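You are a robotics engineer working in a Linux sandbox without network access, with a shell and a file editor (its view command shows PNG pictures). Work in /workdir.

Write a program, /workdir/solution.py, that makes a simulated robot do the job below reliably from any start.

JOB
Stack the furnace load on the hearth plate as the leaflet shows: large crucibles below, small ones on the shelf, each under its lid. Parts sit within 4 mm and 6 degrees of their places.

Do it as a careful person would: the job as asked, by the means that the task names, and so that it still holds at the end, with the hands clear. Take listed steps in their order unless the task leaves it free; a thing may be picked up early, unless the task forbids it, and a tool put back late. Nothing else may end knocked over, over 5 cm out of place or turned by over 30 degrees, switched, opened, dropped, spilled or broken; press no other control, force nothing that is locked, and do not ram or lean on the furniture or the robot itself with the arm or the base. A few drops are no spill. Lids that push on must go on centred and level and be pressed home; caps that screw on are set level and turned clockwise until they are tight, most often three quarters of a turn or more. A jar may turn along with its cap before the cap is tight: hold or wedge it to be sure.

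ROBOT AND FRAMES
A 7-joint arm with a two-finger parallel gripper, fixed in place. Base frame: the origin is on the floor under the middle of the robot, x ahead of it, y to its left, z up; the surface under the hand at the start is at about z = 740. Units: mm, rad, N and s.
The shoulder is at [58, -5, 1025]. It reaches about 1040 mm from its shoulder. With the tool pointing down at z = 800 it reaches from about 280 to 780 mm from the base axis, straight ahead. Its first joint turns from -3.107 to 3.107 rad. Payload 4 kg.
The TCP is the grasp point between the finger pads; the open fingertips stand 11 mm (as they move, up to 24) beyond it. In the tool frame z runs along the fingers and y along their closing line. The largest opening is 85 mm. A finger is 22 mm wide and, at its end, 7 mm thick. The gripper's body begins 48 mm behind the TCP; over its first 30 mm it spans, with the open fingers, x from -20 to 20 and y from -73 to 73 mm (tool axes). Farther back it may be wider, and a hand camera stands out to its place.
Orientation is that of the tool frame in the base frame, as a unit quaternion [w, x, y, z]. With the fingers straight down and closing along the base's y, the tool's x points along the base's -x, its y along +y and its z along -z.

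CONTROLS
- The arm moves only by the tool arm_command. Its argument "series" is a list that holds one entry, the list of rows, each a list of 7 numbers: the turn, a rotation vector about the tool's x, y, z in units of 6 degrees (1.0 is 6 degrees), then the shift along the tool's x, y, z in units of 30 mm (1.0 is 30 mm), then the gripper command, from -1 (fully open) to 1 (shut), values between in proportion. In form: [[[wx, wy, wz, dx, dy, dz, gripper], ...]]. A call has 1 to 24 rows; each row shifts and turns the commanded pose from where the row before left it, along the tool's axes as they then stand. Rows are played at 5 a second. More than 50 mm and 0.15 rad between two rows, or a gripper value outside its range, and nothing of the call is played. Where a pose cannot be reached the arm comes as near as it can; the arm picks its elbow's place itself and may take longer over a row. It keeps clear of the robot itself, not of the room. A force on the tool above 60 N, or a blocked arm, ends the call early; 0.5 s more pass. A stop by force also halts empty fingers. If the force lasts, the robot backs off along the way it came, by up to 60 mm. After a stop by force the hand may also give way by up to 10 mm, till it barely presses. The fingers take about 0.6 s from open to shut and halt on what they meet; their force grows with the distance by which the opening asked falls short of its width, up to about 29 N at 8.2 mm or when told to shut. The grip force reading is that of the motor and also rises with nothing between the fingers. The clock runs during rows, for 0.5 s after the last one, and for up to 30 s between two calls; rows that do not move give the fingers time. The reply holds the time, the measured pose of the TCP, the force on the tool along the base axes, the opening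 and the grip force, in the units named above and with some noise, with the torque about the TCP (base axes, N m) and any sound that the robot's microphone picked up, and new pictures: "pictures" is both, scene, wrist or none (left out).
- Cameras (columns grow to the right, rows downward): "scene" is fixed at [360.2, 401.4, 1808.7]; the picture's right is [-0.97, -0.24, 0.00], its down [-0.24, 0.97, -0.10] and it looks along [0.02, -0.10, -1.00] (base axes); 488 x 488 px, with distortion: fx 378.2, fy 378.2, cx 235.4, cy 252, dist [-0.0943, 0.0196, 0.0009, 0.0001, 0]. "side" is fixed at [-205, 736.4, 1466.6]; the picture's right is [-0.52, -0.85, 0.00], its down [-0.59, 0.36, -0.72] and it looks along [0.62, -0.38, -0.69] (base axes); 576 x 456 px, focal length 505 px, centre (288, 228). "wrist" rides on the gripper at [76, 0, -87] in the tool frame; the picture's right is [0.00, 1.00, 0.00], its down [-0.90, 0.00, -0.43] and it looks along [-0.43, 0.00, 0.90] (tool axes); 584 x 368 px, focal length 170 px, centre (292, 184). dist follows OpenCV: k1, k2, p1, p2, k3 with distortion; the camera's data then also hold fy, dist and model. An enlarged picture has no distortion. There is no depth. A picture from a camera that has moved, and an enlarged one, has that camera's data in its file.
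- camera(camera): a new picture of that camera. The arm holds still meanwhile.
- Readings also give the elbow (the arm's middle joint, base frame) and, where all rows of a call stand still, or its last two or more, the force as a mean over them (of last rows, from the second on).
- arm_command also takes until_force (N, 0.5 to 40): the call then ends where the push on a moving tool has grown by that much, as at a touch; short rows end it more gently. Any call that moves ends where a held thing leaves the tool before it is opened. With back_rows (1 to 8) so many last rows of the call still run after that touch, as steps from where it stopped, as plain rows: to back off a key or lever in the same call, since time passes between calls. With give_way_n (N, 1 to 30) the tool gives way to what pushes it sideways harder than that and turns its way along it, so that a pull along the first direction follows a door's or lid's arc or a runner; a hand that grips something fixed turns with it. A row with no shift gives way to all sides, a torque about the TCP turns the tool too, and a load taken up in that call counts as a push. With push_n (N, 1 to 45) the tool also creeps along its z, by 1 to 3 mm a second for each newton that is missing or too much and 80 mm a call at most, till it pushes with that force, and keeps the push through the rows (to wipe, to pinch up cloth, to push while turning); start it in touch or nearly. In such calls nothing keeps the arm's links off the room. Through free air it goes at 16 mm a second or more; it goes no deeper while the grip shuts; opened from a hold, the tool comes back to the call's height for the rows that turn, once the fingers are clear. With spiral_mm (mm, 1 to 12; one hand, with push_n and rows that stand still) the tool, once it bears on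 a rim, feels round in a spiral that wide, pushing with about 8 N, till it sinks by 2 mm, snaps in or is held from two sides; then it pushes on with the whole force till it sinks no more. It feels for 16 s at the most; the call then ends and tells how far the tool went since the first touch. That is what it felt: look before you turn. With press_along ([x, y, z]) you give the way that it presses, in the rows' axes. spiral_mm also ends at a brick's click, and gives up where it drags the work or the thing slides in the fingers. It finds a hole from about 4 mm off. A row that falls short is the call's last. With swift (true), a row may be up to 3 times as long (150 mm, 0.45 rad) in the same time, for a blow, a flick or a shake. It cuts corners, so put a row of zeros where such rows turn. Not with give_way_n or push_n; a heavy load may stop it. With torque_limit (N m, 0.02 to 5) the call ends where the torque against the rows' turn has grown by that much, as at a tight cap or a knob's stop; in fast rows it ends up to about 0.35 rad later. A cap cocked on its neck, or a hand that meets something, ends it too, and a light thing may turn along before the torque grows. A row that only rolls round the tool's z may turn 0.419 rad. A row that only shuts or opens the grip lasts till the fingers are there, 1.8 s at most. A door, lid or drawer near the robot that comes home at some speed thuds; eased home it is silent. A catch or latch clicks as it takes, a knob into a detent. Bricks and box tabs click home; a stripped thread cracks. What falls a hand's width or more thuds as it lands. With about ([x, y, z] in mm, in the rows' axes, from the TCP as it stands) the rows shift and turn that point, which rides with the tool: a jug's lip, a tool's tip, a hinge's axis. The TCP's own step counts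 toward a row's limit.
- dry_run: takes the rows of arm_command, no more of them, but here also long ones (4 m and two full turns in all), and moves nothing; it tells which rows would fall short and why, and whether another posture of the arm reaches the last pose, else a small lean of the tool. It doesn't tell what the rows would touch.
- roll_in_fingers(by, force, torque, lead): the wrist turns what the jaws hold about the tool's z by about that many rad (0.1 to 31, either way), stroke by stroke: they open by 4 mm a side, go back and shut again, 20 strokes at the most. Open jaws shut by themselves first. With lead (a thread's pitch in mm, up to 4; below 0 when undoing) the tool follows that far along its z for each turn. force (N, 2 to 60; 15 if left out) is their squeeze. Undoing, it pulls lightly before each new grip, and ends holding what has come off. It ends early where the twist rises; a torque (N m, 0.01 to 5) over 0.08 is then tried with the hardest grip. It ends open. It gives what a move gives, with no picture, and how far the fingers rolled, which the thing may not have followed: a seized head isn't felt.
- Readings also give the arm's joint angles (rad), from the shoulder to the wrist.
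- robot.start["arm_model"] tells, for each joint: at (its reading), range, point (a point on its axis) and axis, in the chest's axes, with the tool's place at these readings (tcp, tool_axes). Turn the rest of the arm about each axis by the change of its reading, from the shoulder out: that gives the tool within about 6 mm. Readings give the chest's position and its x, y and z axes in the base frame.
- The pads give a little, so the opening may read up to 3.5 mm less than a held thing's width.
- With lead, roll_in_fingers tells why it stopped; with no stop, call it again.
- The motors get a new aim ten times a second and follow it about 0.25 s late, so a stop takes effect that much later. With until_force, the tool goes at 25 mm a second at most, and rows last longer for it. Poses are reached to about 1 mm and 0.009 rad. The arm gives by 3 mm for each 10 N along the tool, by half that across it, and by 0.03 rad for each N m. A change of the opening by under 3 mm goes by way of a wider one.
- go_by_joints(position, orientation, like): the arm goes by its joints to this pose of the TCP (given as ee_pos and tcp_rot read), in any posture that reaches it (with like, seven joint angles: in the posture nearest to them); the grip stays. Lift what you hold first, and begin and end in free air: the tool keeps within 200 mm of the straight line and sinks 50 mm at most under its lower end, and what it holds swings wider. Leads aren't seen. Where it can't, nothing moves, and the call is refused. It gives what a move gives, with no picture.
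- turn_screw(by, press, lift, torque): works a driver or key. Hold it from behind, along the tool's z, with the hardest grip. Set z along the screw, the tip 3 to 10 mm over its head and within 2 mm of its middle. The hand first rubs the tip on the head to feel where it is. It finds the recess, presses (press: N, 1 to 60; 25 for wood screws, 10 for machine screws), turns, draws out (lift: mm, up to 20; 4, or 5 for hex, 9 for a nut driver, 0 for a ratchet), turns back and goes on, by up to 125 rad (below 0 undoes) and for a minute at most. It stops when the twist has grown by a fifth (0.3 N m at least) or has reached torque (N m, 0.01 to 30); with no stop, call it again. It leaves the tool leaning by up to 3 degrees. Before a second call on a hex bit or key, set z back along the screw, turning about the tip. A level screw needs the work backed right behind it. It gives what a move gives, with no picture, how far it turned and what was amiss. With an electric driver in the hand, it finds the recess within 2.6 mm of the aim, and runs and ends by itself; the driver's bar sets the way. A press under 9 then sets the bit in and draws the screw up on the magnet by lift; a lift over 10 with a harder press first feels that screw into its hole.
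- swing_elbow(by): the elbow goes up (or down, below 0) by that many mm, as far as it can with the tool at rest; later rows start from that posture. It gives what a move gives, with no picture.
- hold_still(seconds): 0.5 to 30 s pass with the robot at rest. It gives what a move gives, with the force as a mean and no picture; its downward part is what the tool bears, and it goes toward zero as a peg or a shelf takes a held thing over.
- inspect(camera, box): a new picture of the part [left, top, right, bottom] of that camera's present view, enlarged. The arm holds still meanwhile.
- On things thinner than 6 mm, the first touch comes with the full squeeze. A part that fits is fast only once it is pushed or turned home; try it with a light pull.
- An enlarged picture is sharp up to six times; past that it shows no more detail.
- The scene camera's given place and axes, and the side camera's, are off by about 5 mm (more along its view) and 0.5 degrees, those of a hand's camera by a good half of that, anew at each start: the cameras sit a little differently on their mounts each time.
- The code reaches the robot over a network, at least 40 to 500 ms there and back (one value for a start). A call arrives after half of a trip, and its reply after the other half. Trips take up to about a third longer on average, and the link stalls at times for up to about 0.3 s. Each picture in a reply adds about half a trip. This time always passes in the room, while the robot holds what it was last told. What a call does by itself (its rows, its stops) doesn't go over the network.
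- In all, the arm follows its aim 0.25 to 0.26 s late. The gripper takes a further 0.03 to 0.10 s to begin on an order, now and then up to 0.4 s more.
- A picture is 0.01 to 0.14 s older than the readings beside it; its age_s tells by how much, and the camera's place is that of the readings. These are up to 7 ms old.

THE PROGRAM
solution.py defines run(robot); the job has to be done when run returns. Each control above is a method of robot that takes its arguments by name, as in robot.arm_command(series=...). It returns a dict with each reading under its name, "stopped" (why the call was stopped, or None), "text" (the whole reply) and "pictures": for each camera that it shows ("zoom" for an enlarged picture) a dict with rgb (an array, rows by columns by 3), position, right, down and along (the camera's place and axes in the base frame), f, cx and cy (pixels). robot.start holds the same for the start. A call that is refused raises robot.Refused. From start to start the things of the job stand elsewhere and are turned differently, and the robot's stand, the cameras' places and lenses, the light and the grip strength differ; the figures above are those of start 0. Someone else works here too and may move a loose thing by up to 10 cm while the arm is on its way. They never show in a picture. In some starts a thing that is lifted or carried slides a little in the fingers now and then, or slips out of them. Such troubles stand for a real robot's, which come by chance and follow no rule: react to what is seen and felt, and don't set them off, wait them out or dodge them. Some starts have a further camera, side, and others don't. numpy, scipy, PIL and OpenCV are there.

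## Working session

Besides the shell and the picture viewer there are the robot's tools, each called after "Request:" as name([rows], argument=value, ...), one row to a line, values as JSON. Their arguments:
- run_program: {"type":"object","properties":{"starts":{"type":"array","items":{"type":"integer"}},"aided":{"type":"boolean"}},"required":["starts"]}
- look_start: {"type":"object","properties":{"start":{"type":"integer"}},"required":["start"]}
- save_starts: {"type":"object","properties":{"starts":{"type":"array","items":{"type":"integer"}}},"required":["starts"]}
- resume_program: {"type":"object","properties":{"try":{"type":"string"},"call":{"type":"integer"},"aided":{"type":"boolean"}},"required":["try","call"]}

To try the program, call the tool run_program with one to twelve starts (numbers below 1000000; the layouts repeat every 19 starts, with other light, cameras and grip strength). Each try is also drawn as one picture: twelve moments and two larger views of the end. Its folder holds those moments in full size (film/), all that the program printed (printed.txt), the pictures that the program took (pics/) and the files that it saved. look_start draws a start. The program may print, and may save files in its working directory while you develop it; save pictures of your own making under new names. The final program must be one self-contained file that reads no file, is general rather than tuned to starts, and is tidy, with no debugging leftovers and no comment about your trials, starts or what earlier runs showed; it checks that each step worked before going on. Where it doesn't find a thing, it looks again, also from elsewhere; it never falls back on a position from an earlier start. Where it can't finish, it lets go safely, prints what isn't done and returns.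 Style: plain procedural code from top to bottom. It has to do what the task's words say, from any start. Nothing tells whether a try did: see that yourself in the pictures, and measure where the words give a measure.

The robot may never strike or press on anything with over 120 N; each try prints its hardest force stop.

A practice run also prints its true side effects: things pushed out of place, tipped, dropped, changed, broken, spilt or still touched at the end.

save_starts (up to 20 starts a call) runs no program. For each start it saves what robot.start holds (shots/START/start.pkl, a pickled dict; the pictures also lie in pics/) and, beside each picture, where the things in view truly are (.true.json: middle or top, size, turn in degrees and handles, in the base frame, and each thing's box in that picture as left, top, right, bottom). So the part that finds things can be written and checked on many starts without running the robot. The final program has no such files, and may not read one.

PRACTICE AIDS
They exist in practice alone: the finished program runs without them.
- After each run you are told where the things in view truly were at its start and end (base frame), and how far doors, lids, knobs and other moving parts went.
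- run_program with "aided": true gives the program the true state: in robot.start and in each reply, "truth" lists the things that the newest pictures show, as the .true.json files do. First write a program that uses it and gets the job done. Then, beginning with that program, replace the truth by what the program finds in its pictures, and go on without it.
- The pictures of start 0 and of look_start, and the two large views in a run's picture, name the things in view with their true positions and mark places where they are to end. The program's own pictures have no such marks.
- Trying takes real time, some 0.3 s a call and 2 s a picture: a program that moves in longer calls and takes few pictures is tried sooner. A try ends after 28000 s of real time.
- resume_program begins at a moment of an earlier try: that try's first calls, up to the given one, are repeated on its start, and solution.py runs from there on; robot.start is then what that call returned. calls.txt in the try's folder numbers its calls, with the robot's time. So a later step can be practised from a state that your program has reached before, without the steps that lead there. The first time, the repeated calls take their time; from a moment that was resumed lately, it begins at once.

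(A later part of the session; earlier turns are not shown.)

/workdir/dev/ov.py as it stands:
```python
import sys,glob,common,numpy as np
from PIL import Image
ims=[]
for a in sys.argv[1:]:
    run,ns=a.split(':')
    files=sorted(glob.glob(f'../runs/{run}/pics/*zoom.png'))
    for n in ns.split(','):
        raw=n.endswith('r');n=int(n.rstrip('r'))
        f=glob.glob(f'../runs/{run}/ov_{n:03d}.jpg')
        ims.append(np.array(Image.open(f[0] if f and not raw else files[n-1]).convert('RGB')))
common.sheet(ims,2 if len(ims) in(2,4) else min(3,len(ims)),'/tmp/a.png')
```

Request:
run_program(starts=[3,6,5,7,8,10])

```text
start 3: the program ran to its end; ended at 690 s after 495 calls; force stops 0; side effects: none; picture: runs/009_start3/film.png
truly, at the start (base frame, mm): hearth plate middle [405.0, 467.0, 750.0], turned -45.0 degrees; furnace shelf middle [298.0, 378.0, 754.0], turned -45.0 degrees; shelf prop middle [520.0, 387.0, 782.0], turned 168.0 degrees; shelf prop middle [375.0, 274.0, 782.0], turned 129.0 degrees; shelf prop middle [488.0, 556.0, 782.0], turned 74.0 degrees; large crucible middle [178.0, 454.0, 760.0], turned 43.0 degrees; large crucible lid middle [196.0, 557.0, 750.0], turned 64.0 degrees; large crucible middle [227.0, 662.0, 760.0], turned 179.0 degrees; large crucible lid middle [375.0, 643.0, 750.0], turned -103.0 degrees; large crucible middle [287.0, 618.0, 760.0], turned -58.0 degrees; large crucible lid middle [39.0, 570.0, 750.0], turned -45.0 degrees; large crucible middle [296.0, 734.0, 760.0], turned -8.0 degrees; large crucible lid middle [129.0, 522.0, 750.0], turned 3.0 degrees; small crucible middle [525.0, 299.0, 758.0], turned -151.0 degrees; small crucible lid middle [693.0, 338.0, 750.0], turned 33.0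 degrees; small crucible middle [742.0, 457.0, 758.0], turned -82.0 degrees
truly, at the end (base frame, mm): hearth plate middle [405.0, 467.0, 750.0], turned -45.0 degrees; furnace shelf middle [298.0, 378.0, 754.0], turned -45.0 degrees; shelf prop middle [520.0, 387.0, 782.0], turned 168.0 degrees; shelf prop middle [375.0, 274.0, 782.0], turned 129.0 degrees; shelf prop middle [488.0, 556.0, 782.0], turned 74.0 degrees; large crucible middle [359.0, 469.0, 772.0], turned 27.0 degrees; large crucible lid middle [196.0, 557.0, 750.0], turned 64.0 degrees; large crucible middle [181.0, 651.0, 758.0], turned 109.0 degrees; large crucible lid middle [375.0, 643.0, 750.0], turned -103.0 degrees; large crucible middle [405.0, 513.0, 772.0], turned -73.0 degrees; large crucible lid middle [39.0, 570.0, 750.0], turned -45.0 degrees; large crucible middle [450.0, 467.0, 772.0], turned 10.0 degrees; large crucible lid middle [129.0, 522.0, 750.0], turned 3.0 degrees; small crucible middle [525.0, 299.0, 758.0], turned -151.0 degrees; small crucible lid middle [693.0, 338.0, 750.0], turned 33.0 degrees; small crucible middle [742.0, 457.0, 758.0], turned -82.0 degrees
Stopped: not every large crucible is in its place. Steps not done: large crucible, large lid, prop, shelf, small crucible, small lid.

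start 6: the program ran to its end; ended at 801 s after 548 calls; force stops 0; side effects: none; picture: runs/009_start6/film.png
truly, at the start (base frame, mm): hearth plate middle [428.0, 519.0, 750.0], turned -47.0 degrees; furnace shelf middle [310.0, 424.0, 754.0], turned -40.0 degrees; shelf prop middle [452.0, 680.0, 782.0], turned 99.0 degrees; shelf prop middle [607.0, 335.0, 782.0], turned -138.0 degrees; shelf prop middle [535.0, 415.0, 782.0], turned 51.0 degrees; large crucible middle [129.0, 522.0, 760.0], turned -147.0 degrees; large crucible lid middle [256.0, 566.0, 750.0], turned 45.0 degrees; large crucible middle [172.0, 579.0, 760.0], turned -162.0 degrees; large crucible lid middle [37.0, 608.0, 750.0], turned 117.0 degrees; large crucible middle [306.0, 613.0, 760.0], turned -101.0 degrees; large crucible lid middle [224.0, 641.0, 750.0], turned -51.0 degrees; large crucible middle [322.0, 762.0, 760.0], turned 135.0 degrees; large crucible lid middle [283.0, 686.0, 750.0], turned -29.0 degrees; small crucible middle [534.0, 567.0, 758.0], turned 128.0 degrees; small crucible lid middle [496.0, 178.0, 750.0], turned 76.0 degrees; small crucible middle [504.0, 274.0, 758.0], turned -11.0 degrees
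truly, at the end (base frame, mm): hearth plate middle [428.0, 519.0, 750.0], turned -47.0 degrees; furnace shelf middle [428.0, 520.0, 840.0], turned -47.0 degrees; shelf prop middle [482.0, 461.0, 794.0], turned 113.0 degrees; shelf prop middle [343.0, 551.0, 794.0], turned -49.0 degrees; shelf prop middle [405.0, 607.0, 794.0], turned 98.0 degrees; large crucible middle [427.0, 474.0, 772.0], turned -147.0 degrees; large crucible lid middle [430.0, 566.0, 796.0], turned 29.0 degrees; large crucible middle [383.0, 522.0, 772.0], turned -176.0 degrees; large crucible lid middle [427.0, 474.0, 796.0], turned 72.0 degrees; large crucible middle [430.0, 566.0, 772.0], turned -116.0 degrees; large crucible lid middle [382.0, 523.0, 796.0], turned -65.0 degrees; large crucible middle [473.0, 518.0, 772.0], turned 166.0 degrees; large crucible lid middle [473.0, 518.0, 796.0], turned -58.0 degrees; small crucible middle [431.0, 565.0, 849.0], turned -142.0 degrees; small crucible lid middle [384.0, 522.0, 871.0], turned 107.0 degrees; small crucible middle [384.0, 522.0, 849.0], turned 4.0 degrees
The furnace load is stacked.

start 5: the program ran to its end; ended at 623 s after 540 calls; force stops 0; side effects: none; picture: runs/009_start5/film.png
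truly, at the start (base frame, mm): hearth plate middle [385.0, 429.0, 750.0], turned -49.0 degrees; furnace shelf middle [290.0, 305.0, 754.0], turned -38.0 degrees; shelf prop middle [347.0, 630.0, 782.0], turned 89.0 degrees; shelf prop middle [338.0, 691.0, 782.0], turned -68.0 degrees; shelf prop middle [417.0, 189.0, 782.0], turned 162.0 degrees; large crucible middle [174.0, 388.0, 760.0], turned 120.0 degrees; large crucible lid middle [202.0, 461.0, 750.0], turned 139.0 degrees; large crucible middle [171.0, 530.0, 760.0], turned 31.0 degrees; large crucible lid middle [130.0, 449.0, 750.0], turned 53.0 degrees; large crucible middle [266.0, 506.0, 760.0], turned 45.0 degrees; large crucible lid middle [302.0, 574.0, 750.0], turned -179.0 degrees; large crucible middle [267.0, 634.0, 760.0], turned 40.0 degrees; large crucible lid middle [225.0, 590.0, 750.0], turned 44.0 degrees; small crucible middle [429.0, 90.0, 758.0], turned -91.0 degrees; small crucible lid middle [501.0, 333.0, 750.0], turned -91.0 degrees; small crucible middle [468.0, 258.0, 758.0], turned -14.0 degrees
truly, at the end (base frame, mm): hearth plate middle [385.0, 429.0, 750.0], turned -49.0 degrees; furnace shelf middle [385.0, 428.0, 840.0], turned -49.0 degrees; shelf prop middle [364.0, 516.0, 794.0], turned 119.0 degrees; shelf prop middle [438.0, 369.0, 794.0], turned -68.0 degrees; shelf prop middle [300.0, 462.0, 794.0], turned -108.0 degrees; large crucible middle [340.0, 432.0, 772.0], turned 105.0 degrees; large crucible lid middle [382.0, 384.0, 796.0], turned 108.0 degrees; large crucible middle [381.0, 384.0, 772.0], turned 31.0 degrees; large crucible lid middle [428.0, 425.0, 796.0], turned 23.0 degrees; large crucible middle [389.0, 474.0, 772.0], turned 1.0 degrees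; large crucible lid middle [389.0, 474.0, 796.0], turned -179.0 degrees; large crucible middle [429.0, 425.0, 772.0], turned 70.0 degrees; large crucible lid middle [340.0, 432.0, 796.0], turned 29.0 degrees; small crucible middle [383.0, 383.0, 849.0], turned -62.0 degrees; small crucible lid middle [431.0, 426.0, 871.0], turned -16.0 degrees; small crucible middle [432.0, 426.0, 849.0], turned 1.0 degrees
The furnace load is stacked.

start 7: the program ran to its end; ended at 1395 s after 1021 calls; force stops 0; side effects: none; picture: runs/009_start7/film.png
truly, at the start (base frame, mm): hearth plate middle [555.0, 392.0, 750.0], turned -65.0 degrees; furnace shelf middle [425.0, 266.0, 754.0], turned -53.0 degrees; shelf prop middle [458.0, 601.0, 782.0], turned 54.0 degrees; shelf prop middle [417.0, 507.0, 782.0], turned 12.0 degrees; shelf prop middle [723.0, 326.0, 782.0], turned -177.0 degrees; large crucible middle [319.0, 378.0, 760.0], turned -88.0 degrees; large crucible lid middle [359.0, 450.0, 750.0], turned -64.0 degrees; large crucible middle [231.0, 458.0, 760.0], turned 129.0 degrees; large crucible lid middle [221.0, 381.0, 750.0], turned 54.0 degrees; large crucible middle [332.0, 519.0, 760.0], turned -71.0 degrees; large crucible lid middle [133.0, 469.0, 750.0], turned -130.0 degrees; large crucible middle [363.0, 581.0, 760.0], turned 49.0 degrees; large crucible lid middle [493.0, 547.0, 750.0], turned -50.0 degrees; small crucible middle [473.0, 97.0, 758.0], turned -134.0 degrees; small crucible lid middle [558.0, 129.0, 750.0], turned -115.0 degrees; small crucible middle [642.0, 170.0, 758.0], turned -51.0 degrees
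truly, at the end (base frame, mm): hearth plate middle [555.0, 392.0, 750.0], turned -65.0 degrees; furnace shelf middle [555.0, 392.0, 840.0], turned -65.0 degrees; shelf prop middle [589.0, 319.0, 794.0], turned 24.0 degrees; shelf prop middle [560.0, 481.0, 794.0], turned 27.0 degrees; shelf prop middle [484.0, 446.0, 794.0], turned -117.0 degrees; large crucible middle [570.0, 435.0, 772.0], turned -103.0 degrees; large crucible lid middle [540.0, 349.0, 796.0], turned -95.0 degrees; large crucible middle [540.0, 349.0, 772.0], turned 114.0 degrees; large crucible lid middle [514.0, 408.0, 796.0], turned 39.0 degrees; large crucible middle [597.0, 376.0, 772.0], turned -71.0 degrees; large crucible lid middle [597.0, 376.0, 796.0], turned -175.0 degrees; large crucible middle [514.0, 408.0, 772.0], turned 35.0 degrees; large crucible lid middle [571.0, 434.0, 796.0], turned -80.0 degrees; small crucible middle [513.0, 408.0, 849.0], turned -119.0 degrees; small crucible lid middle [539.0, 349.0, 871.0], turned -100.0 degrees; small crucible middle [597.0, 376.0, 849.0], turned -41.0 degrees
The furnace load is stacked.

start 8: the program ran to its end; ended at 1133 s after 691 calls; force stops 0; side effects: none; picture: runs/009_start8/film.png
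truly, at the start (base frame, mm): hearth plate middle [460.0, 360.0, 750.0], turned -39.0 degrees; furnace shelf middle [342.0, 263.0, 754.0], turned -46.0 degrees; shelf prop middle [441.0, 547.0, 782.0], turned 23.0 degrees; shelf prop middle [366.0, 519.0, 782.0], turned -111.0 degrees; shelf prop middle [508.0, 469.0, 782.0], turned 6.0 degrees; large crucible middle [169.0, 392.0, 760.0], turned 157.0 degrees; large crucible lid middle [272.0, 407.0, 750.0], turned 98.0 degrees; large crucible middle [195.0, 471.0, 760.0], turned -101.0 degrees; large crucible lid middle [32.0, 491.0, 750.0], turned -46.0 degrees; large crucible middle [314.0, 461.0, 760.0], turned 51.0 degrees; large crucible lid middle [365.0, 687.0, 750.0], turned -159.0 degrees; large crucible middle [394.0, 579.0, 760.0], turned 154.0 degrees; large crucible lid middle [262.0, 536.0, 750.0], turned -21.0 degrees; small crucible middle [624.0, 143.0, 758.0], turned -65.0 degrees; small crucible lid middle [592.0, 185.0, 750.0], turned 22.0 degrees; small crucible middle [600.0, 13.0, 758.0], turned -57.0 degrees
truly, at the end (base frame, mm): hearth plate middle [460.0, 360.0, 750.0], turned -39.0 degrees; furnace shelf middle [342.0, 263.0, 754.0], turned -46.0 degrees; shelf prop middle [441.0, 547.0, 782.0], turned 23.0 degrees; shelf prop middle [366.0, 519.0, 782.0], turned -111.0 degrees; shelf prop middle [508.0, 469.0, 782.0], turned 6.0 degrees; large crucible middle [464.0, 316.0, 772.0], turned 97.0 degrees; large crucible lid middle [272.0, 407.0, 750.0], turned 98.0 degrees; large crucible middle [456.0, 404.0, 772.0], turned -131.0 degrees; large crucible lid middle [32.0, 491.0, 750.0], turned -46.0 degrees; large crucible middle [414.0, 356.0, 772.0], turned 36.0 degrees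; large crucible lid middle [365.0, 687.0, 750.0], turned -159.0 degrees; large crucible middle [505.0, 365.0, 772.0], turned 63.0 degrees; large crucible lid middle [262.0, 536.0, 750.0], turned -21.0 degrees; small crucible middle [624.0, 143.0, 758.0], turned -65.0 degrees; small crucible lid middle [592.0, 185.0, 750.0], turned 22.0 degrees; small crucible middle [600.0, 13.0, 758.0], turned -57.0 degrees
Stopped: not every large lid is in its place. Steps not done: large lid, prop, shelf, small crucible, small lid.

start 10: the program ran to its end; ended at 703 s after 538 calls; force stops 0; side effects: none; picture: runs/009_start10/film.png
truly, at the start (base frame, mm): hearth plate middle [420.0, 392.0, 750.0], turned -47.0 degrees; furnace shelf middle [287.0, 297.0, 754.0], turned -41.0 degrees; shelf prop middle [492.0, 471.0, 782.0], turned 169.0 degrees; shelf prop middle [318.0, 495.0, 782.0], turned 48.0 degrees; shelf prop middle [516.0, 174.0, 782.0], turned 67.0 degrees; large crucible middle [126.0, 405.0, 760.0], turned 145.0 degrees; large crucible lid middle [198.0, 445.0, 750.0], turned 46.0 degrees; large crucible middle [24.0, 512.0, 760.0], turned -52.0 degrees; large crucible lid middle [91.0, 461.0, 750.0], turned -148.0 degrees; large crucible middle [163.0, 488.0, 760.0], turned 136.0 degrees; large crucible lid middle [258.0, 475.0, 750.0], turned 107.0 degrees; large crucible middle [358.0, 600.0, 760.0], turned -30.0 degrees; large crucible lid middle [287.0, 568.0, 750.0], turned 75.0 degrees; small crucible middle [681.0, 244.0, 758.0], turned -39.0 degrees; small crucible lid middle [603.0, 214.0, 750.0], turned -130.0 degrees; small crucible middle [529.0, 425.0, 758.0], turned -34.0 degrees
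truly, at the end (base frame, mm): hearth plate middle [420.0, 392.0, 750.0], turned -47.0 degrees; furnace shelf middle [419.0, 392.0, 840.0], turned -47.0 degrees; shelf prop middle [397.0, 480.0, 794.0], turned -146.0 degrees; shelf prop middle [475.0, 333.0, 794.0], turned 33.0 degrees; shelf prop middle [336.0, 422.0, 794.0], turned 53.0 degrees; large crucible middle [375.0, 394.0, 772.0], turned 114.0 degrees; large crucible lid middle [375.0, 394.0, 796.0], turned 16.0 degrees; large crucible middle [419.0, 346.0, 772.0], turned -126.0 degrees; large crucible lid middle [418.0, 346.0, 796.0], turned 167.0 degrees; large crucible middle [465.0, 392.0, 772.0], turned 61.0 degrees; large crucible lid middle [423.0, 437.0, 796.0], turned 92.0 degrees; large crucible middle [423.0, 437.0, 772.0], turned -45.0 degrees; large crucible lid middle [465.0, 392.0, 796.0], turned 44.0 degrees; small crucible middle [419.0, 347.0, 849.0], turned -9.0 degrees; small crucible lid middle [374.0, 395.0, 871.0], turned -100.0 degrees; small crucible middle [422.0, 438.0, 849.0], turned -34.0 degrees
The furnace load is stacked.
```

```bash
cd /workdir/runs; for s in 3 6 5 7 8 10; do echo "== $s"; grep -E "LOST|PUT BACK|PICK FAILED|NOT SEATED|NO WAY|SHUT IN|gone|REPLY" 009_start$s/log.txt | cut -c1-330 | head -24; done
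```

```text
== 3
[99s c61 p19] REPLY ['width: 0.1', 'joint angles: [1.36, 0.942, 0.098, 0.897, -0.086, 1.183, 0.024]', "joints allow a turn about the tool's z of: [3.316, -3.316]", 'stopped in row 5: the held thing left the tool; the commanded pose is now the measured one']
[99s c61 p19] LOST large crucible [226.36 661.66 839.83] 0.10
== 6
[329s c219 p52] SHUT IN small crucible [535.03 566.27 739.7 ] True
== 5
== 7
[1170s c847 p303] PICK FAILED
== 8
[328s c195 p63] gone small lid [535.2  220.8  739.22]
[1132s c691 p294] NO WAY [ 73.2 711.5 974.7] [  73.2  711.5 1024.7]
== 10
```

```bash
cd /workdir/runs; echo == 8; grep -E "found|calib|plate" 009_start8/log.txt | grep -v locate | tail -28 | cut -c1-120; grep "spot large lid" 009_start8/log.txt | head -30 | cut -c1-120; echo == 7;  grep -E "found|calib|PLAN|FAILED" 009_start7/log.txt | tail -48 | cut -c1-150
```

```text
== 8
[682s c415 p165] plate shelf [ 46.49 729.49 737.96] 0.52 [np.float64(0.2062146892655367), np.float64(0.22727272727272727
[687s c417 p166] plate shelf [ 43.76 738.75 738.16] 0.56 [np.float64(0.1954674220963173), np.float64(0.2022792022792023)
[692s c419 p167] plate shelf [ 53.24 728.21 739.86] 0.57 [np.float64(0.2442528735632184), np.float64(0.23738872403560832
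[728s c443 p178] plate shelf [ 30.48 737.94 739.68] 0.49 [np.float64(0.18361581920903955), np.float64(0.1836158192090395
[732s c445 p179] plate shelf [ 33.61 741.22 744.26] 0.47 [np.float64(0.18926553672316385), np.float64(0.1839080459770115
[737s c447 p180] plate shelf [ 35.64 745.99 741.94] 0.51 [np.float64(0.16101694915254236), np.float64(0.1751412429378531
[780s c473 p192] plate shelf [ 45.17 733.65 736.73] 0.55 [np.float64(0.2457627118644068), np.float64(0.2627118644067797)
[821s c499 p204] plate shelf [ 47.74 733.91 736.61] 0.53 [np.float64(0.211864406779661), np.float64(0.2768361581920904)]
[825s c501 p205] plate shelf [ 42.84 738.76 737.51] 0.55 [np.float64(0.18518518518518517), np.float64(0.2257142857142857
[830s c503 p206] plate shelf [ 31.67 739.8  742.43] 0.51 [np.float64(0.2507936507936508), np.float64(0.22857142857142856
[864s c527 p217] plate shelf [ 47.35 746.4  736.22] 0.51 [np.float64(0.1497175141242938), np.float64(0.192090395480226)]
[869s c529 p218] plate shelf [ 23.68 753.05 743.84] 0.50 [np.float64(0.1810344827586207), np.float64(0.19540229885057472
[874s c531 p219] plate shelf [ 27.03 741.2  743.24] 0.52 [np.float64(0.20903954802259886), np.float64(0.1723163841807909
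[904s c551 p229] plate shelf [ 78.53 761.35 740.34] 0.46 [np.float64(0.19230769230769232), np.float64(0.2740740740740741
[915s c557 p231] plate shelf [ 46.49 733.5  736.4 ] 0.55 [np.float64(0.24293785310734464), np.float64(0.2740112994350282
[955s c583 p243] plate shelf [ 45.08 732.68 737.08] 0.50 [np.float64(0.17231638418079095), np.float64(0.2203389830508474
[959s c585 p244] plate shelf [ 38.37 734.24 742.29] 0.58 [np.float64(0.21082621082621084), np.float64(0.1794871794871795
[963s c587 p245] plate shelf [ 44.39 740.36 733.44] 0.51 [np.float64(0.20175438596491227), np.float64(0.2443181818181818
[992s c607 p255] plate shelf [ 26.47 748.69 744.28] 0.47 [np.float64(0.20903954802259886), np.float64(0.1581920903954802
[999s c611 p256] plate shelf [ 48.25 731.35 736.39] 0.50 [np.float64(0.192090395480226), np.float64(0.18361581920903955)
[1004s c613 p257] plate shelf [ 23.29 747.44 738.83] 0.50 [np.float64(0.2033898305084746), np.float64(0.1497175141242938
[1009s c615 p258] plate shelf [ 26.8  741.04 738.36] 0.51 [np.float64(0.22598870056497175), np.float64(0.194915254237288
[1047s c639 p269] plate shelf [ 45.73 734.26 737.14] 0.46 [np.float64(0.23717948717948717), np.float64(0.281524926686217
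[1052s c641 p270] plate shelf [ 57.57 727.05 741.72] 0.51 [np.float64(0.20903954802259886), np.float64(0.189265536723163
[1093s c667 p282] plate shelf [ 49.33 732.06 736.19] 0.52 [np.float64(0.211864406779661), np.float64(0.2457627118644068)
[1097s c669 p283] plate shelf [ 43.35 739.39 737.  ] 0.57 [np.float64(0.20857142857142857), np.float64(0.214285714285714
[1102s c671 p284] plate shelf [ 46.36 732.74 738.53] 0.50 [np.float64(0.20118343195266272), np.float64(0.209631728045325
[1132s c691 p294] plate shelf [ 30.76 750.49 732.85] 0.47 [np.float64(0.1977401129943503), np.float64(0.1694915254237288
  [50s c28 p14] spot large lid [369.4  178.46 740.  ] 0.39 0.11
  [50s c28 p14] spot large lid [427.33 233.61 740.  ] 0.35 0.11
  [50s c28 p14] spot large lid [423.38 237.44 740.  ] 0.39 0.13
  [50s c28 p14] spot large lid [366.47 178.44 739.22] 0.38 0.11
  [50s c28 p14] spot large lid [421.9  235.84 739.22] 0.37 0.12
  [69s c34 p16] spot large lid [420.92 233.9  739.22] 0.39 0.15
  [76s c36 p17] spot large lid [365.64 178.71 739.22] 0.38 0.19
  [76s c36 p17] spot large lid [310.32 234.08 739.22] 0.37 0.21
  [107s c56 p27] spot large lid [366.44 178.35 739.22] 0.38 0.15
  [107s c56 p27] spot large lid [421.93 235.89 739.22] 0.39 0.10
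  [196s c111 p45] spot large lid [-92.15 856.29 739.22] 0.39 0.44
  [196s c111 p45] spot large lid [422.96 233.42 739.22] 0.39 0.22
  [196s c111 p45] spot large lid [364.94 180.33 739.22] 0.39 0.14
  [196s c111 p45] spot large lid [421.53 235.3  739.22] 0.38 0.10
  [196s c111 p45] spot large lid [363.11 180.53 739.22] 0.37 0.15
  [322s c193 p62] spot large lid [421.23 234.58 739.22] 0.39 0.14
  [322s c193 p62] spot large lid [310.53 234.95 739.22] 0.39 0.23
  [328s c195 p63] spot large lid [310.06 233.95 739.22] 0.38 0.19
  [328s c195 p63] spot large lid [364.74 178.15 739.22] 0.37 0.20
  [328s c195 p63] spot large lid [421.57 234.27 739.22] 0.36 0.15
  [359s c215 p73] spot large lid [311.21 233.4  739.22] 0.42 0.17
  [359s c215 p73] spot large lid [371.62 291.88 739.22] 0.41 0.11
  [359s c215 p73] spot large lid [366.47 178.38 739.22] 0.37 0.14
  [359s c215 p73] spot large lid [421.98 235.9  739.22] 0.39 0.12
  [405s c243 p86] spot large lid [-91.76 856.5  739.22] 0.39 0.48
  [405s c243 p86] spot large lid [312.44 233.87 739.22] 0.35 0.20
  [405s c243 p86] spot large lid [422.98 233.49 739.22] 0.38 0.10
  [405s c243 p86] spot large lid [365.02 180.35 739.22] 0.35 0.14
  [405s c243 p86] spot large lid [421.51 235.41 739.22] 0.40 0.12
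  [405s c243 p86] spot large lid [363.33 180.68 739.22] 0.37 0.15
== 7
[44s c28 p14] found large crucible [360.82 585.12 740.  ] 0.69
[44s c28 p14] found prop [414.85 509.47 740.  ] 0.55
[44s c28 p14] found prop [720.36 329.82 740.  ] 0.53
[44s c28 p14] found prop [457.35 603.46 740.  ] 0.46
[44s c28 p14] calibrated [ 2.36  1.18 -2.32 -0.04  1.44 -1.87] [555.67 392.18 739.56]
[44s c28 p14] found small lid [754.64 138.71 739.56] 0.98
[44s c28 p14] found small crucible [642.86 170.87 739.56] 0.95
[44s c28 p14] found small crucible [570.   188.91 739.56] 0.93
[44s c28 p14] found small lid [558.19 129.63 739.56] 0.91
[44s c28 p14] found large crucible [231.02 458.96 739.56] 0.88
[44s c28 p14] found large crucible [332.61 519.94 739.56] 0.86
[44s c28 p14] found small lid [761.22 284.88 739.56] 0.83
[44s c28 p14] found large lid [493.74 547.93 739.56] 0.78
[44s c28 p14] found small lid [684.04 246.15 739.56] 0.78
[44s c28 p14] found small crucible [473.51  96.95 739.56] 0.77
[44s c28 p14] found small crucible [587.97  64.15 739.56] 0.76
[44s c28 p14] found large crucible [319.25 378.53 739.56] 0.76
[44s c28 p14] found large crucible [363.66 581.01 739.56] 0.69
[44s c28 p14] found prop [417.81 507.62 739.56] 0.60
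[44s c28 p14] found prop [723.94 326.06 739.56] 0.56
[44s c28 p14] found prop [457.8  601.73 739.56] 0.55
[44s c28 p14] PLAN large crucible [319.25 378.53 739.56] lean 0.00 merits [12.05 11.35] headings [60. 45.] hearth plate
[62s c31 p15] found large lid [359.32 450.74 739.56] 0.73
[62s c31 p15] PLAN large crucible [319.25 378.53 739.56] lean 0.00 merits [12.05 11.35] headings [60. 45.] hearth plate
[95s c58 p20] PLAN large crucible [332.61 519.94 739.56] lean 0.00 merits [12.07 11.67] headings [60. 60.] hearth plate
[130s c83 p25] PLAN large crucible [363.66 581.01 739.56] lean 0.00 merits [11.95 12.07] headings [60. 45.] hearth plate
[164s c108 p30] PLAN large crucible [231.02 458.96 739.56] lean 0.00 merits [12.03 11.81] headings [75. 60.] hearth plate
[240s c163 p48] PLAN large lid [359.32 450.74 739.56] lean 0.00 merits [12.06  8.6 ] headings [60. 30.] large crucible
[315s c216 p66] found large lid [132.38 469.52 739.56] 0.59
[315s c216 p66] PLAN large lid [132.38 469.52 739.56] lean 0.00 merits [12.03  8.54] headings [75. 30.] large crucible
[389s c270 p84] PLAN large lid [493.74 547.93 739.56] lean 0.12 merits [11.44  8.62] headings [75. 45.] large crucible
[957s c685 p271] found large lid [221.33 379.95 739.56] 0.31
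[957s c685 p271] PLAN large lid [221.33 379.95 739.56] lean 0.00 merits [12.01  8.64] headings [60. 45.] large crucible
[991s c710 p276] PLAN prop [417.81 507.62 739.56] lean 0.12 merits [12.04 11.11] headings [60. 75.] hearth plate
[1025s c735 p281] PLAN prop [457.8  601.73 739.56] lean 0.24 merits [12.06 12.08] headings [60. 30.] hearth plate
[1058s c761 p286] PLAN prop [723.94 326.06 739.56] lean 0.24 merits [11.48 11.57] headings [30. 90.] hearth plate
[1090s c785 p291] PLAN shelf [425.29 266.71 739.56] lean 0.00 merits [10.99 11.17] headings [127.   114.95] hearth plate
[1121s c811 p296] PLAN small crucible [570.   188.91 739.56] lean 0.00 merits [12.03 10.89] headings [15. 45.] shelf
[1156s c836 p301] PLAN small crucible [642.86 170.87 739.56] lean 0.00 merits [12.08 11.3 ] headings [15. 30.] shelf
[1170s c847 p303] PICK FAILED
[1173s c850 p304] found small crucible [721.2  192.98 739.56] 1.00
[1173s c850 p304] PLAN small crucible [721.2  192.98 739.56] lean 0.12 merits [12.08 11.86] headings [15. 30.] shelf
[1203s c874 p309] PLAN small crucible [473.51  96.95 739.56] lean 0.00 merits [12.09 11.78] headings [15. 30.] shelf
[1236s c899 p314] PLAN small crucible [587.97  64.15 739.56] lean 0.00 merits [12.01 11.85] headings [ 0. 30.] shelf
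[1268s c923 p319] PLAN small lid [684.04 246.15 739.56] lean 0.12 merits [12.02  8.69] headings [15. 45.] small crucible
[1299s c947 p324] PLAN small lid [761.22 284.88 739.56] lean 0.24 merits [11.08  8.63] headings [15. 45.] small crucible
[1332s c973 p329] PLAN small lid [558.19 129.63 739.56] lean 0.00 merits [12.1  8.6] headings [15. 30.] small crucible
[1361s c996 p334] PLAN small lid [754.64 138.71 739.56] lean 0.12 merits [11.53  8.68] headings [15. 30.] small crucible
```

```bash
cd /workdir/runs; grep -v spot 009_start3/log.txt | awk '/PLAN/{n++} n>=2' | head -14 | cut -c1-200; sed -n 55,64p 009_start3/calls.txt | cut -c1-250; cd ../dev; python3 ov.py 009_start3:19,20,21,22
```

```text
[82s c49 p17] PLAN large crucible [227.34 662.19 739.85] lean 0.12 merits [12.09 11.63] headings [75. 75.] hearth plate
  [84s c50 p17] travel [227.11 661.35 861.94] via [] 12.00
  [90s c55 p19] locate large crucible [-0.19 -0.13 -0.04] 0.98
  [94s c58 p19] grip at [ 0.03  0.32 -0.2 ] bias [ 0.72 -0.46 -0.13]
  [96s c59 p19] width 37.00 31.20 [-0.3 -0.4 -0.1]
  [97s c60 p19] travel [450.45 465.95 881.22] via [] 12.00
[99s c61 p19] REPLY ['width: 0.1', 'joint angles: [1.36, 0.942, 0.098, 0.897, -0.086, 1.183, 0.024]', "joints allow a turn about the tool's z of: [3.316, -3.316]", 'stopped in row 5: the held thing le
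[99s c61 p19] LOST large crucible [226.36 661.66 839.83] 0.10
  [104s c64 p19] travel [226.  660.6 916.1] via [] 12.00
  [106s c66 p19] travel [182.88 617.48 940.93] via [] 12.00
  [108s c68 p20] travel [250.57 604.78 940.93] via [] 12.00
  [111s c70 p21] travel [166.06 649.36 940.93] via [] 12.00
  [116s c72 p22] travel [ 47.03 683.42 980.94] via [] 12.00
  [118s c74 p23] travel [195.9  534.54 980.94] via [] 12.00
55 90.5 s inspect
56 91.5 s arm_command
57 93.1 s arm_command
58 94.0 s arm_command
59 95.8 s arm_command
60 96.8 s arm_command
61 99.0 s arm_command
62 100.5 s arm_command
63 102.2 s arm_command
64 103.6 s arm_command
```

View /tmp/a.png

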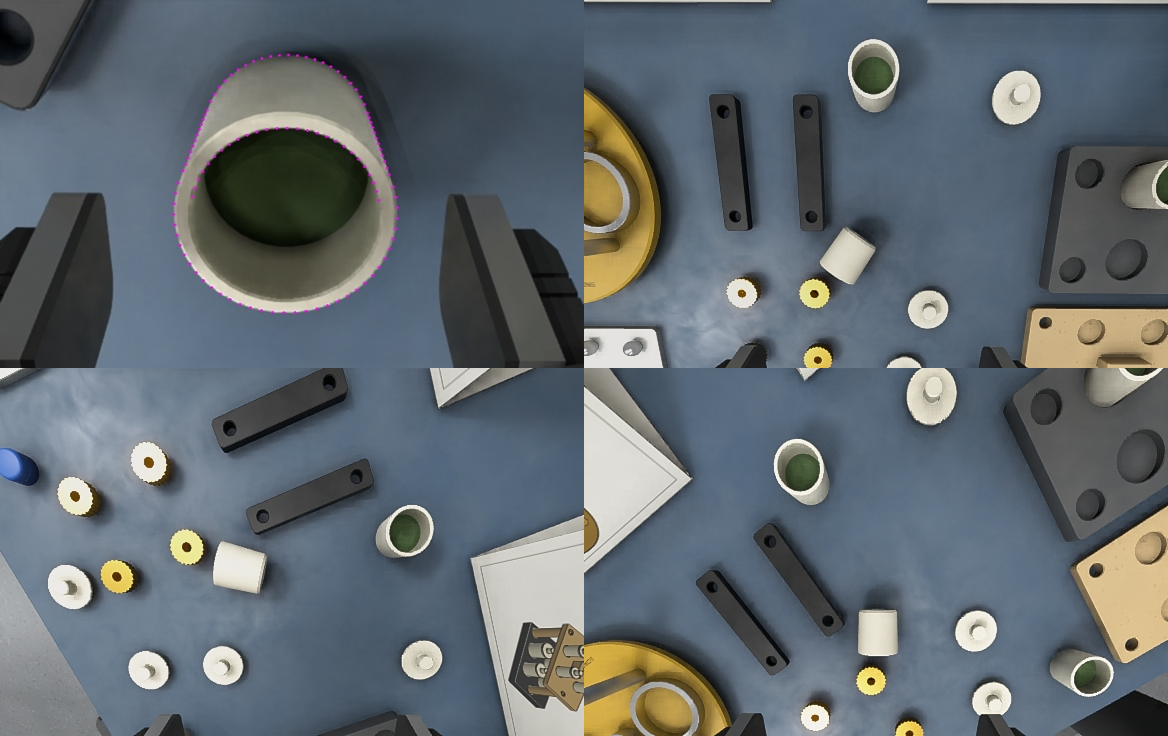

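```bash
cd /workdir/dev; python3 ov.py 009_start8:2r,3r,4r 009_start7:2r,3r,4r; grep -E "found|calib|plate shelf" ../runs/009_start8/log.txt | head -34 | cut -c1-130 | tail -20; python3 - <<'EOF'
import pickle
for r in ['009_start8','009_start7','009_start3','009_start5','009_start6','009_start10','007_start0','007_start1','007_start2','007_start4','006_start9']:
    j=pickle.load(open(f'../runs/{r}/job.pkl','rb'));print(r,round(j['bench_blue'],2),round(j['bench_light']),len(j['parts']))
EOF
```

```text
[50s c28 p14] found prop [508.15 469.03 739.22] 0.56
[50s c28 p14] found small crucible [624.59 143.88 739.22] 0.53
[50s c28 p14] found prop [366.   518.23 739.22] 0.50
[50s c28 p14] found large crucible [313.2  461.56 739.22] 0.47
[50s c28 p14] found large crucible [194.66 471.41 739.22] 0.42
[50s c28 p14] found large crucible [169.04 392.59 739.22] 0.36
[196s c111 p45] found large crucible [393.47 579.52 739.22] 0.51
[322s c193 p62] found small lid [535.2  220.8  739.22] 0.81
[371s c221 p75] plate shelf [ 48.22 732.86 738.34] 0.55 [np.float64(0.1977401129943503), np.float64(0.2401129943502825)]
[411s c247 p87] plate shelf [ 42.79 742.42 735.35] 0.50 [np.float64(0.20056497175141244), np.float64(0.20903954802259886)]
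[415s c249 p88] plate shelf [ 38.83 730.14 741.56] 0.55 [np.float64(0.192090395480226), np.float64(0.2514124293785311)]
[420s c251 p89] plate shelf [ 51.27 727.95 738.66] 0.53 [np.float64(0.25360230547550433), np.float64(0.22636103151862463)]
[455s c275 p100] plate shelf [ 31.62 737.3  741.92] 0.50 [np.float64(0.18361581920903955), np.float64(0.17231638418079095)]
[459s c277 p101] plate shelf [ 34.29 750.87 737.49] 0.47 [np.float64(0.2175141242937853), np.float64(0.1994219653179191)]
[464s c279 p102] plate shelf [ 25.09 742.24 738.49] 0.51 [np.float64(0.22033898305084745), np.float64(0.1694915254237288)]
[500s c303 p113] plate shelf [ 45.91 733.01 736.62] 0.45 [np.float64(0.22186495176848875), np.float64(0.2831858407079646)]
[504s c305 p114] plate shelf [ 94.03 759.55 737.97] 0.51 [np.float64(0.19705882352941176), np.float64(0.18862275449101795)]
[545s c331 p126] plate shelf [ 39.8  729.86 743.78] 0.53 [np.float64(0.2288135593220339), np.float64(0.25501432664756446)]
[550s c333 p127] plate shelf [ 42.74 739.27 737.47] 0.57 [np.float64(0.19142857142857142), np.float64(0.23142857142857143)]
[554s c335 p128] plate shelf [ 51.75 733.72 740.32] 0.51 [np.float64(0.18911174785100288), np.float64(0.24285714285714285)]
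009_start8 0.1 152 11
009_start7 0.17 123 18
009_start3 0.27 103 21
009_start5 0.07 93 21
009_start6 0.19 108 21
009_start10 0.22 97 21
007_start0 0.28 109 21
007_start1 0.2 91 21
007_start2 0.18 98 20
007_start4 0.22 94 21
006_start9 0.14 85 18
```

View /tmp/a.png

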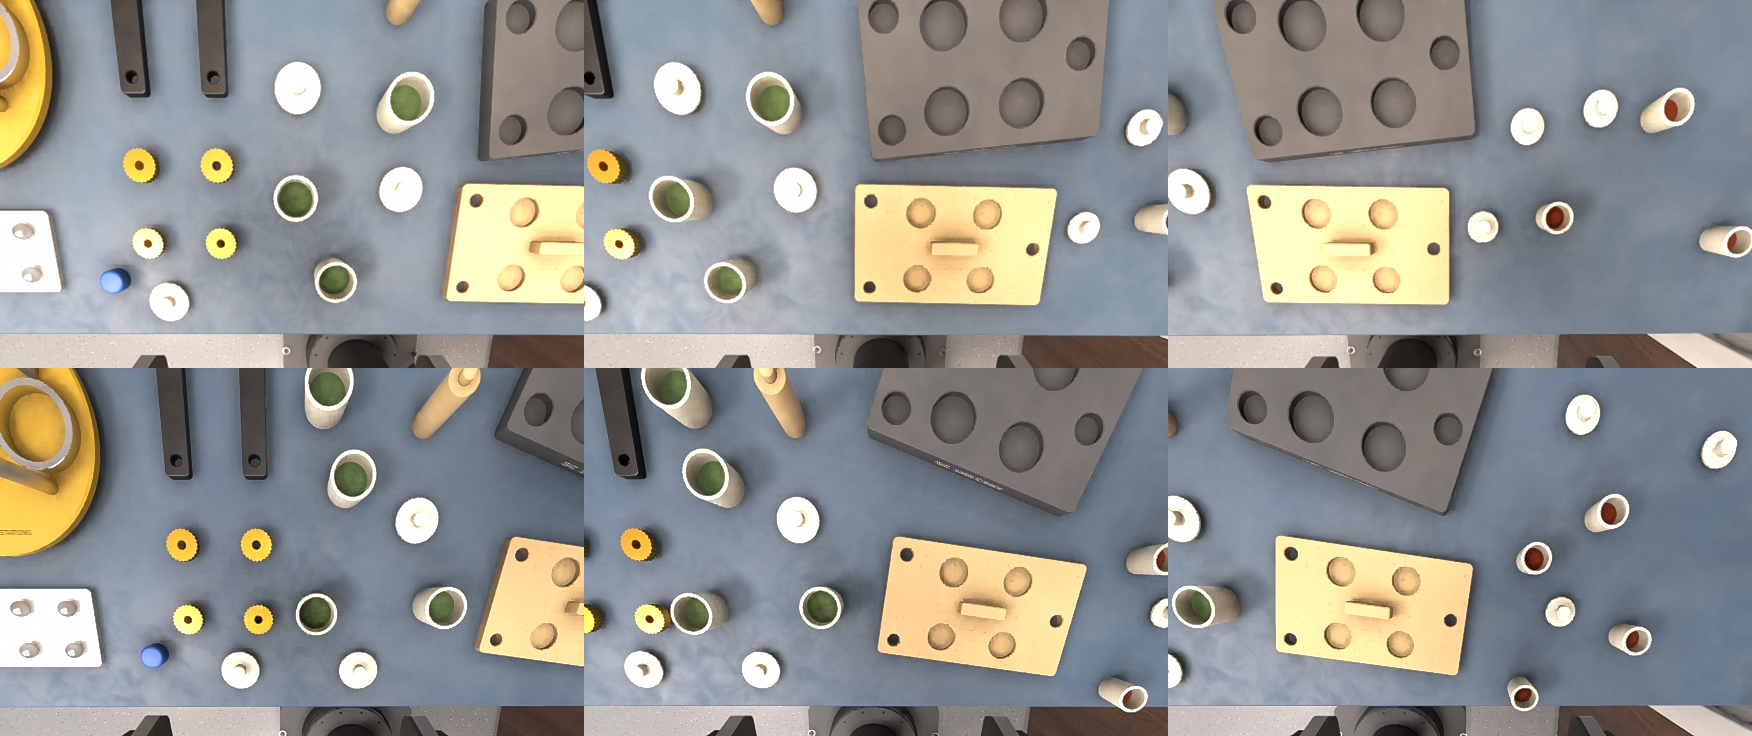

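Request:
save_starts(starts=[100,101,102,103,104,105,106,107,108,109,110,111,112,113,114,115,116,117,118,119])

```text
shots/100: start.pkl, pics/000_scene.true.json, pics/000_wrist.true.json, pics/000_side.true.json
shots/101: start.pkl, pics/000_scene.true.json, pics/000_wrist.true.json, pics/000_side.true.json
shots/102: start.pkl, pics/000_scene.true.json, pics/000_wrist.true.json, pics/000_side.true.json
shots/103: start.pkl, pics/000_scene.true.json, pics/000_wrist.true.json, pics/000_side.true.json
shots/104: start.pkl, pics/000_scene.true.json, pics/000_wrist.true.json, pics/000_side.true.json
shots/105: start.pkl, pics/000_scene.true.json, pics/000_wrist.true.json, pics/000_side.true.json
shots/106: start.pkl, pics/000_scene.true.json, pics/000_wrist.true.json, pics/000_side.true.json
shots/107: start.pkl, pics/000_scene.true.json, pics/000_wrist.true.json, pics/000_side.true.json
shots/108: start.pkl, pics/000_scene.true.json, pics/000_wrist.true.json, pics/000_side.true.json
shots/109: start.pkl, pics/000_scene.true.json, pics/000_wrist.true.json, pics/000_side.true.json
shots/110: start.pkl, pics/000_scene.true.json, pics/000_wrist.true.json, pics/000_side.true.json
shots/111: start.pkl, pics/000_scene.true.json, pics/000_wrist.true.json, pics/000_side.true.json
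shots/112: start.pkl, pics/000_scene.true.json, pics/000_wrist.true.json, pics/000_side.true.json
shots/113: start.pkl, pics/000_scene.true.json, pics/000_wrist.true.json, pics/000_side.true.json
shots/114: start.pkl, pics/000_scene.true.json, pics/000_wrist.true.json, pics/000_side.true.json
shots/115: start.pkl, pics/000_scene.true.json, pics/000_wrist.true.json, pics/000_side.true.json
shots/116: start.pkl, pics/000_scene.true.json, pics/000_wrist.true.json, pics/000_side.true.json
shots/117: start.pkl, pics/000_scene.true.json, pics/000_wrist.true.json, pics/000_side.true.json
shots/118: start.pkl, pics/000_scene.true.json, pics/000_wrist.true.json, pics/000_side.true.json
shots/119: start.pkl, pics/000_scene.true.json, pics/000_wrist.true.json, pics/000_side.true.json
```

Request:
save_starts(starts=[120,121,122,123,124,125,126,127,128,129,130,131,132,133,134,135,136,137,138,139])

```text
shots/120: start.pkl, pics/000_scene.true.json, pics/000_wrist.true.json, pics/000_side.true.json
shots/121: start.pkl, pics/000_scene.true.json, pics/000_wrist.true.json, pics/000_side.true.json
shots/122: start.pkl, pics/000_scene.true.json, pics/000_wrist.true.json, pics/000_side.true.json
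shots/123: start.pkl, pics/000_scene.true.json, pics/000_wrist.true.json, pics/000_side.true.json
shots/124: start.pkl, pics/000_scene.true.json, pics/000_wrist.true.json, pics/000_side.true.json
shots/125: start.pkl, pics/000_scene.true.json, pics/000_wrist.true.json, pics/000_side.true.json
shots/126: start.pkl, pics/000_scene.true.json, pics/000_wrist.true.json, pics/000_side.true.json
shots/127: start.pkl, pics/000_scene.true.json, pics/000_wrist.true.json, pics/000_side.true.json
shots/128: start.pkl, pics/000_scene.true.json, pics/000_wrist.true.json, pics/000_side.true.json
shots/129: start.pkl, pics/000_scene.true.json, pics/000_wrist.true.json, pics/000_side.true.json
shots/130: start.pkl, pics/000_scene.true.json, pics/000_wrist.true.json, pics/000_side.true.json
shots/131: start.pkl, pics/000_scene.true.json, pics/000_wrist.true.json, pics/000_side.true.json
shots/132: start.pkl, pics/000_scene.true.json, pics/000_wrist.true.json, pics/000_side.true.json
shots/133: start.pkl, pics/000_scene.true.json, pics/000_wrist.true.json, pics/000_side.true.json
shots/134: start.pkl, pics/000_scene.true.json, pics/000_wrist.true.json, pics/000_side.true.json
shots/135: start.pkl, pics/000_scene.true.json, pics/000_wrist.true.json, pics/000_side.true.json
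shots/136: start.pkl, pics/000_scene.true.json, pics/000_wrist.true.json, pics/000_side.true.json
shots/137: start.pkl, pics/000_scene.true.json, pics/000_wrist.true.json, pics/000_side.true.json
shots/138: start.pkl, pics/000_scene.true.json, pics/000_wrist.true.json, pics/000_side.true.json
shots/139: start.pkl, pics/000_scene.true.json, pics/000_wrist.true.json, pics/000_side.true.json
```

```bash
cd /workdir/dev; cat p9_survey.py; cat t6.py | head -50; nproc
```

```text
def seat_foot(seat):
    return on_part(seat.support, seat.offset)


def run(robot):
    job = SimpleNamespace(robot=robot, grip=-1.0, mount=np.zeros(6), table=740.0, parts=[], hearth=None, load=None)
    _JOB[0] = job
    take_readings(job, robot.start)
    survey(job)
    print("lacking", lacking(job))
    import pickle
    pickle.dump({k: v for k, v in vars(job).items() if k not in ("robot", "reply")}, open("job.pkl", "wb"))
# dry run of the survey's motions with a fake robot
import sys,time
_LOG='/tmp/log.txt'
exec(open('../solution.py').read())
import common
for s in range(19):
    st=common.start(s)
    job=SimpleNamespace(mount=np.zeros(6),table=740.0,parts=[],hearth=None,load=None,grip=-1)
    take_readings(job,st)
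    first=[make_view(job,p,k=='wrist') for k,p in st['pictures'].items()]
    find_bench(job,first);find_leaflets(job,first)
    job.cells = grid(job.table * UP, job.right, np.arange(-800, job.wall, CELL), np.arange(job.front + 8, job.back, CELL))
    job.clutter, job.was_bare = np.zeros((2, *job.cells.shape[:2]), bool)
    update_clutter(job, [])
    L=[]
    def move(job,p,a): job.tcp,job.axes=p,a; return True
    def picture_of_bench(job,m,h): L.append(f"{np.arcsin(job.axes[2,0]):.2f}/{wrap(hand_heading(job.axes)-heading_of(job.ahead)):.1f}")
    t=time.time();scan_bench(job)
    print(s,(np.array(job.leaflets)-[job.wall,job.wall,job.front]).round().tolist(),' '.join(L),round(time.time()-t,1))
2
```

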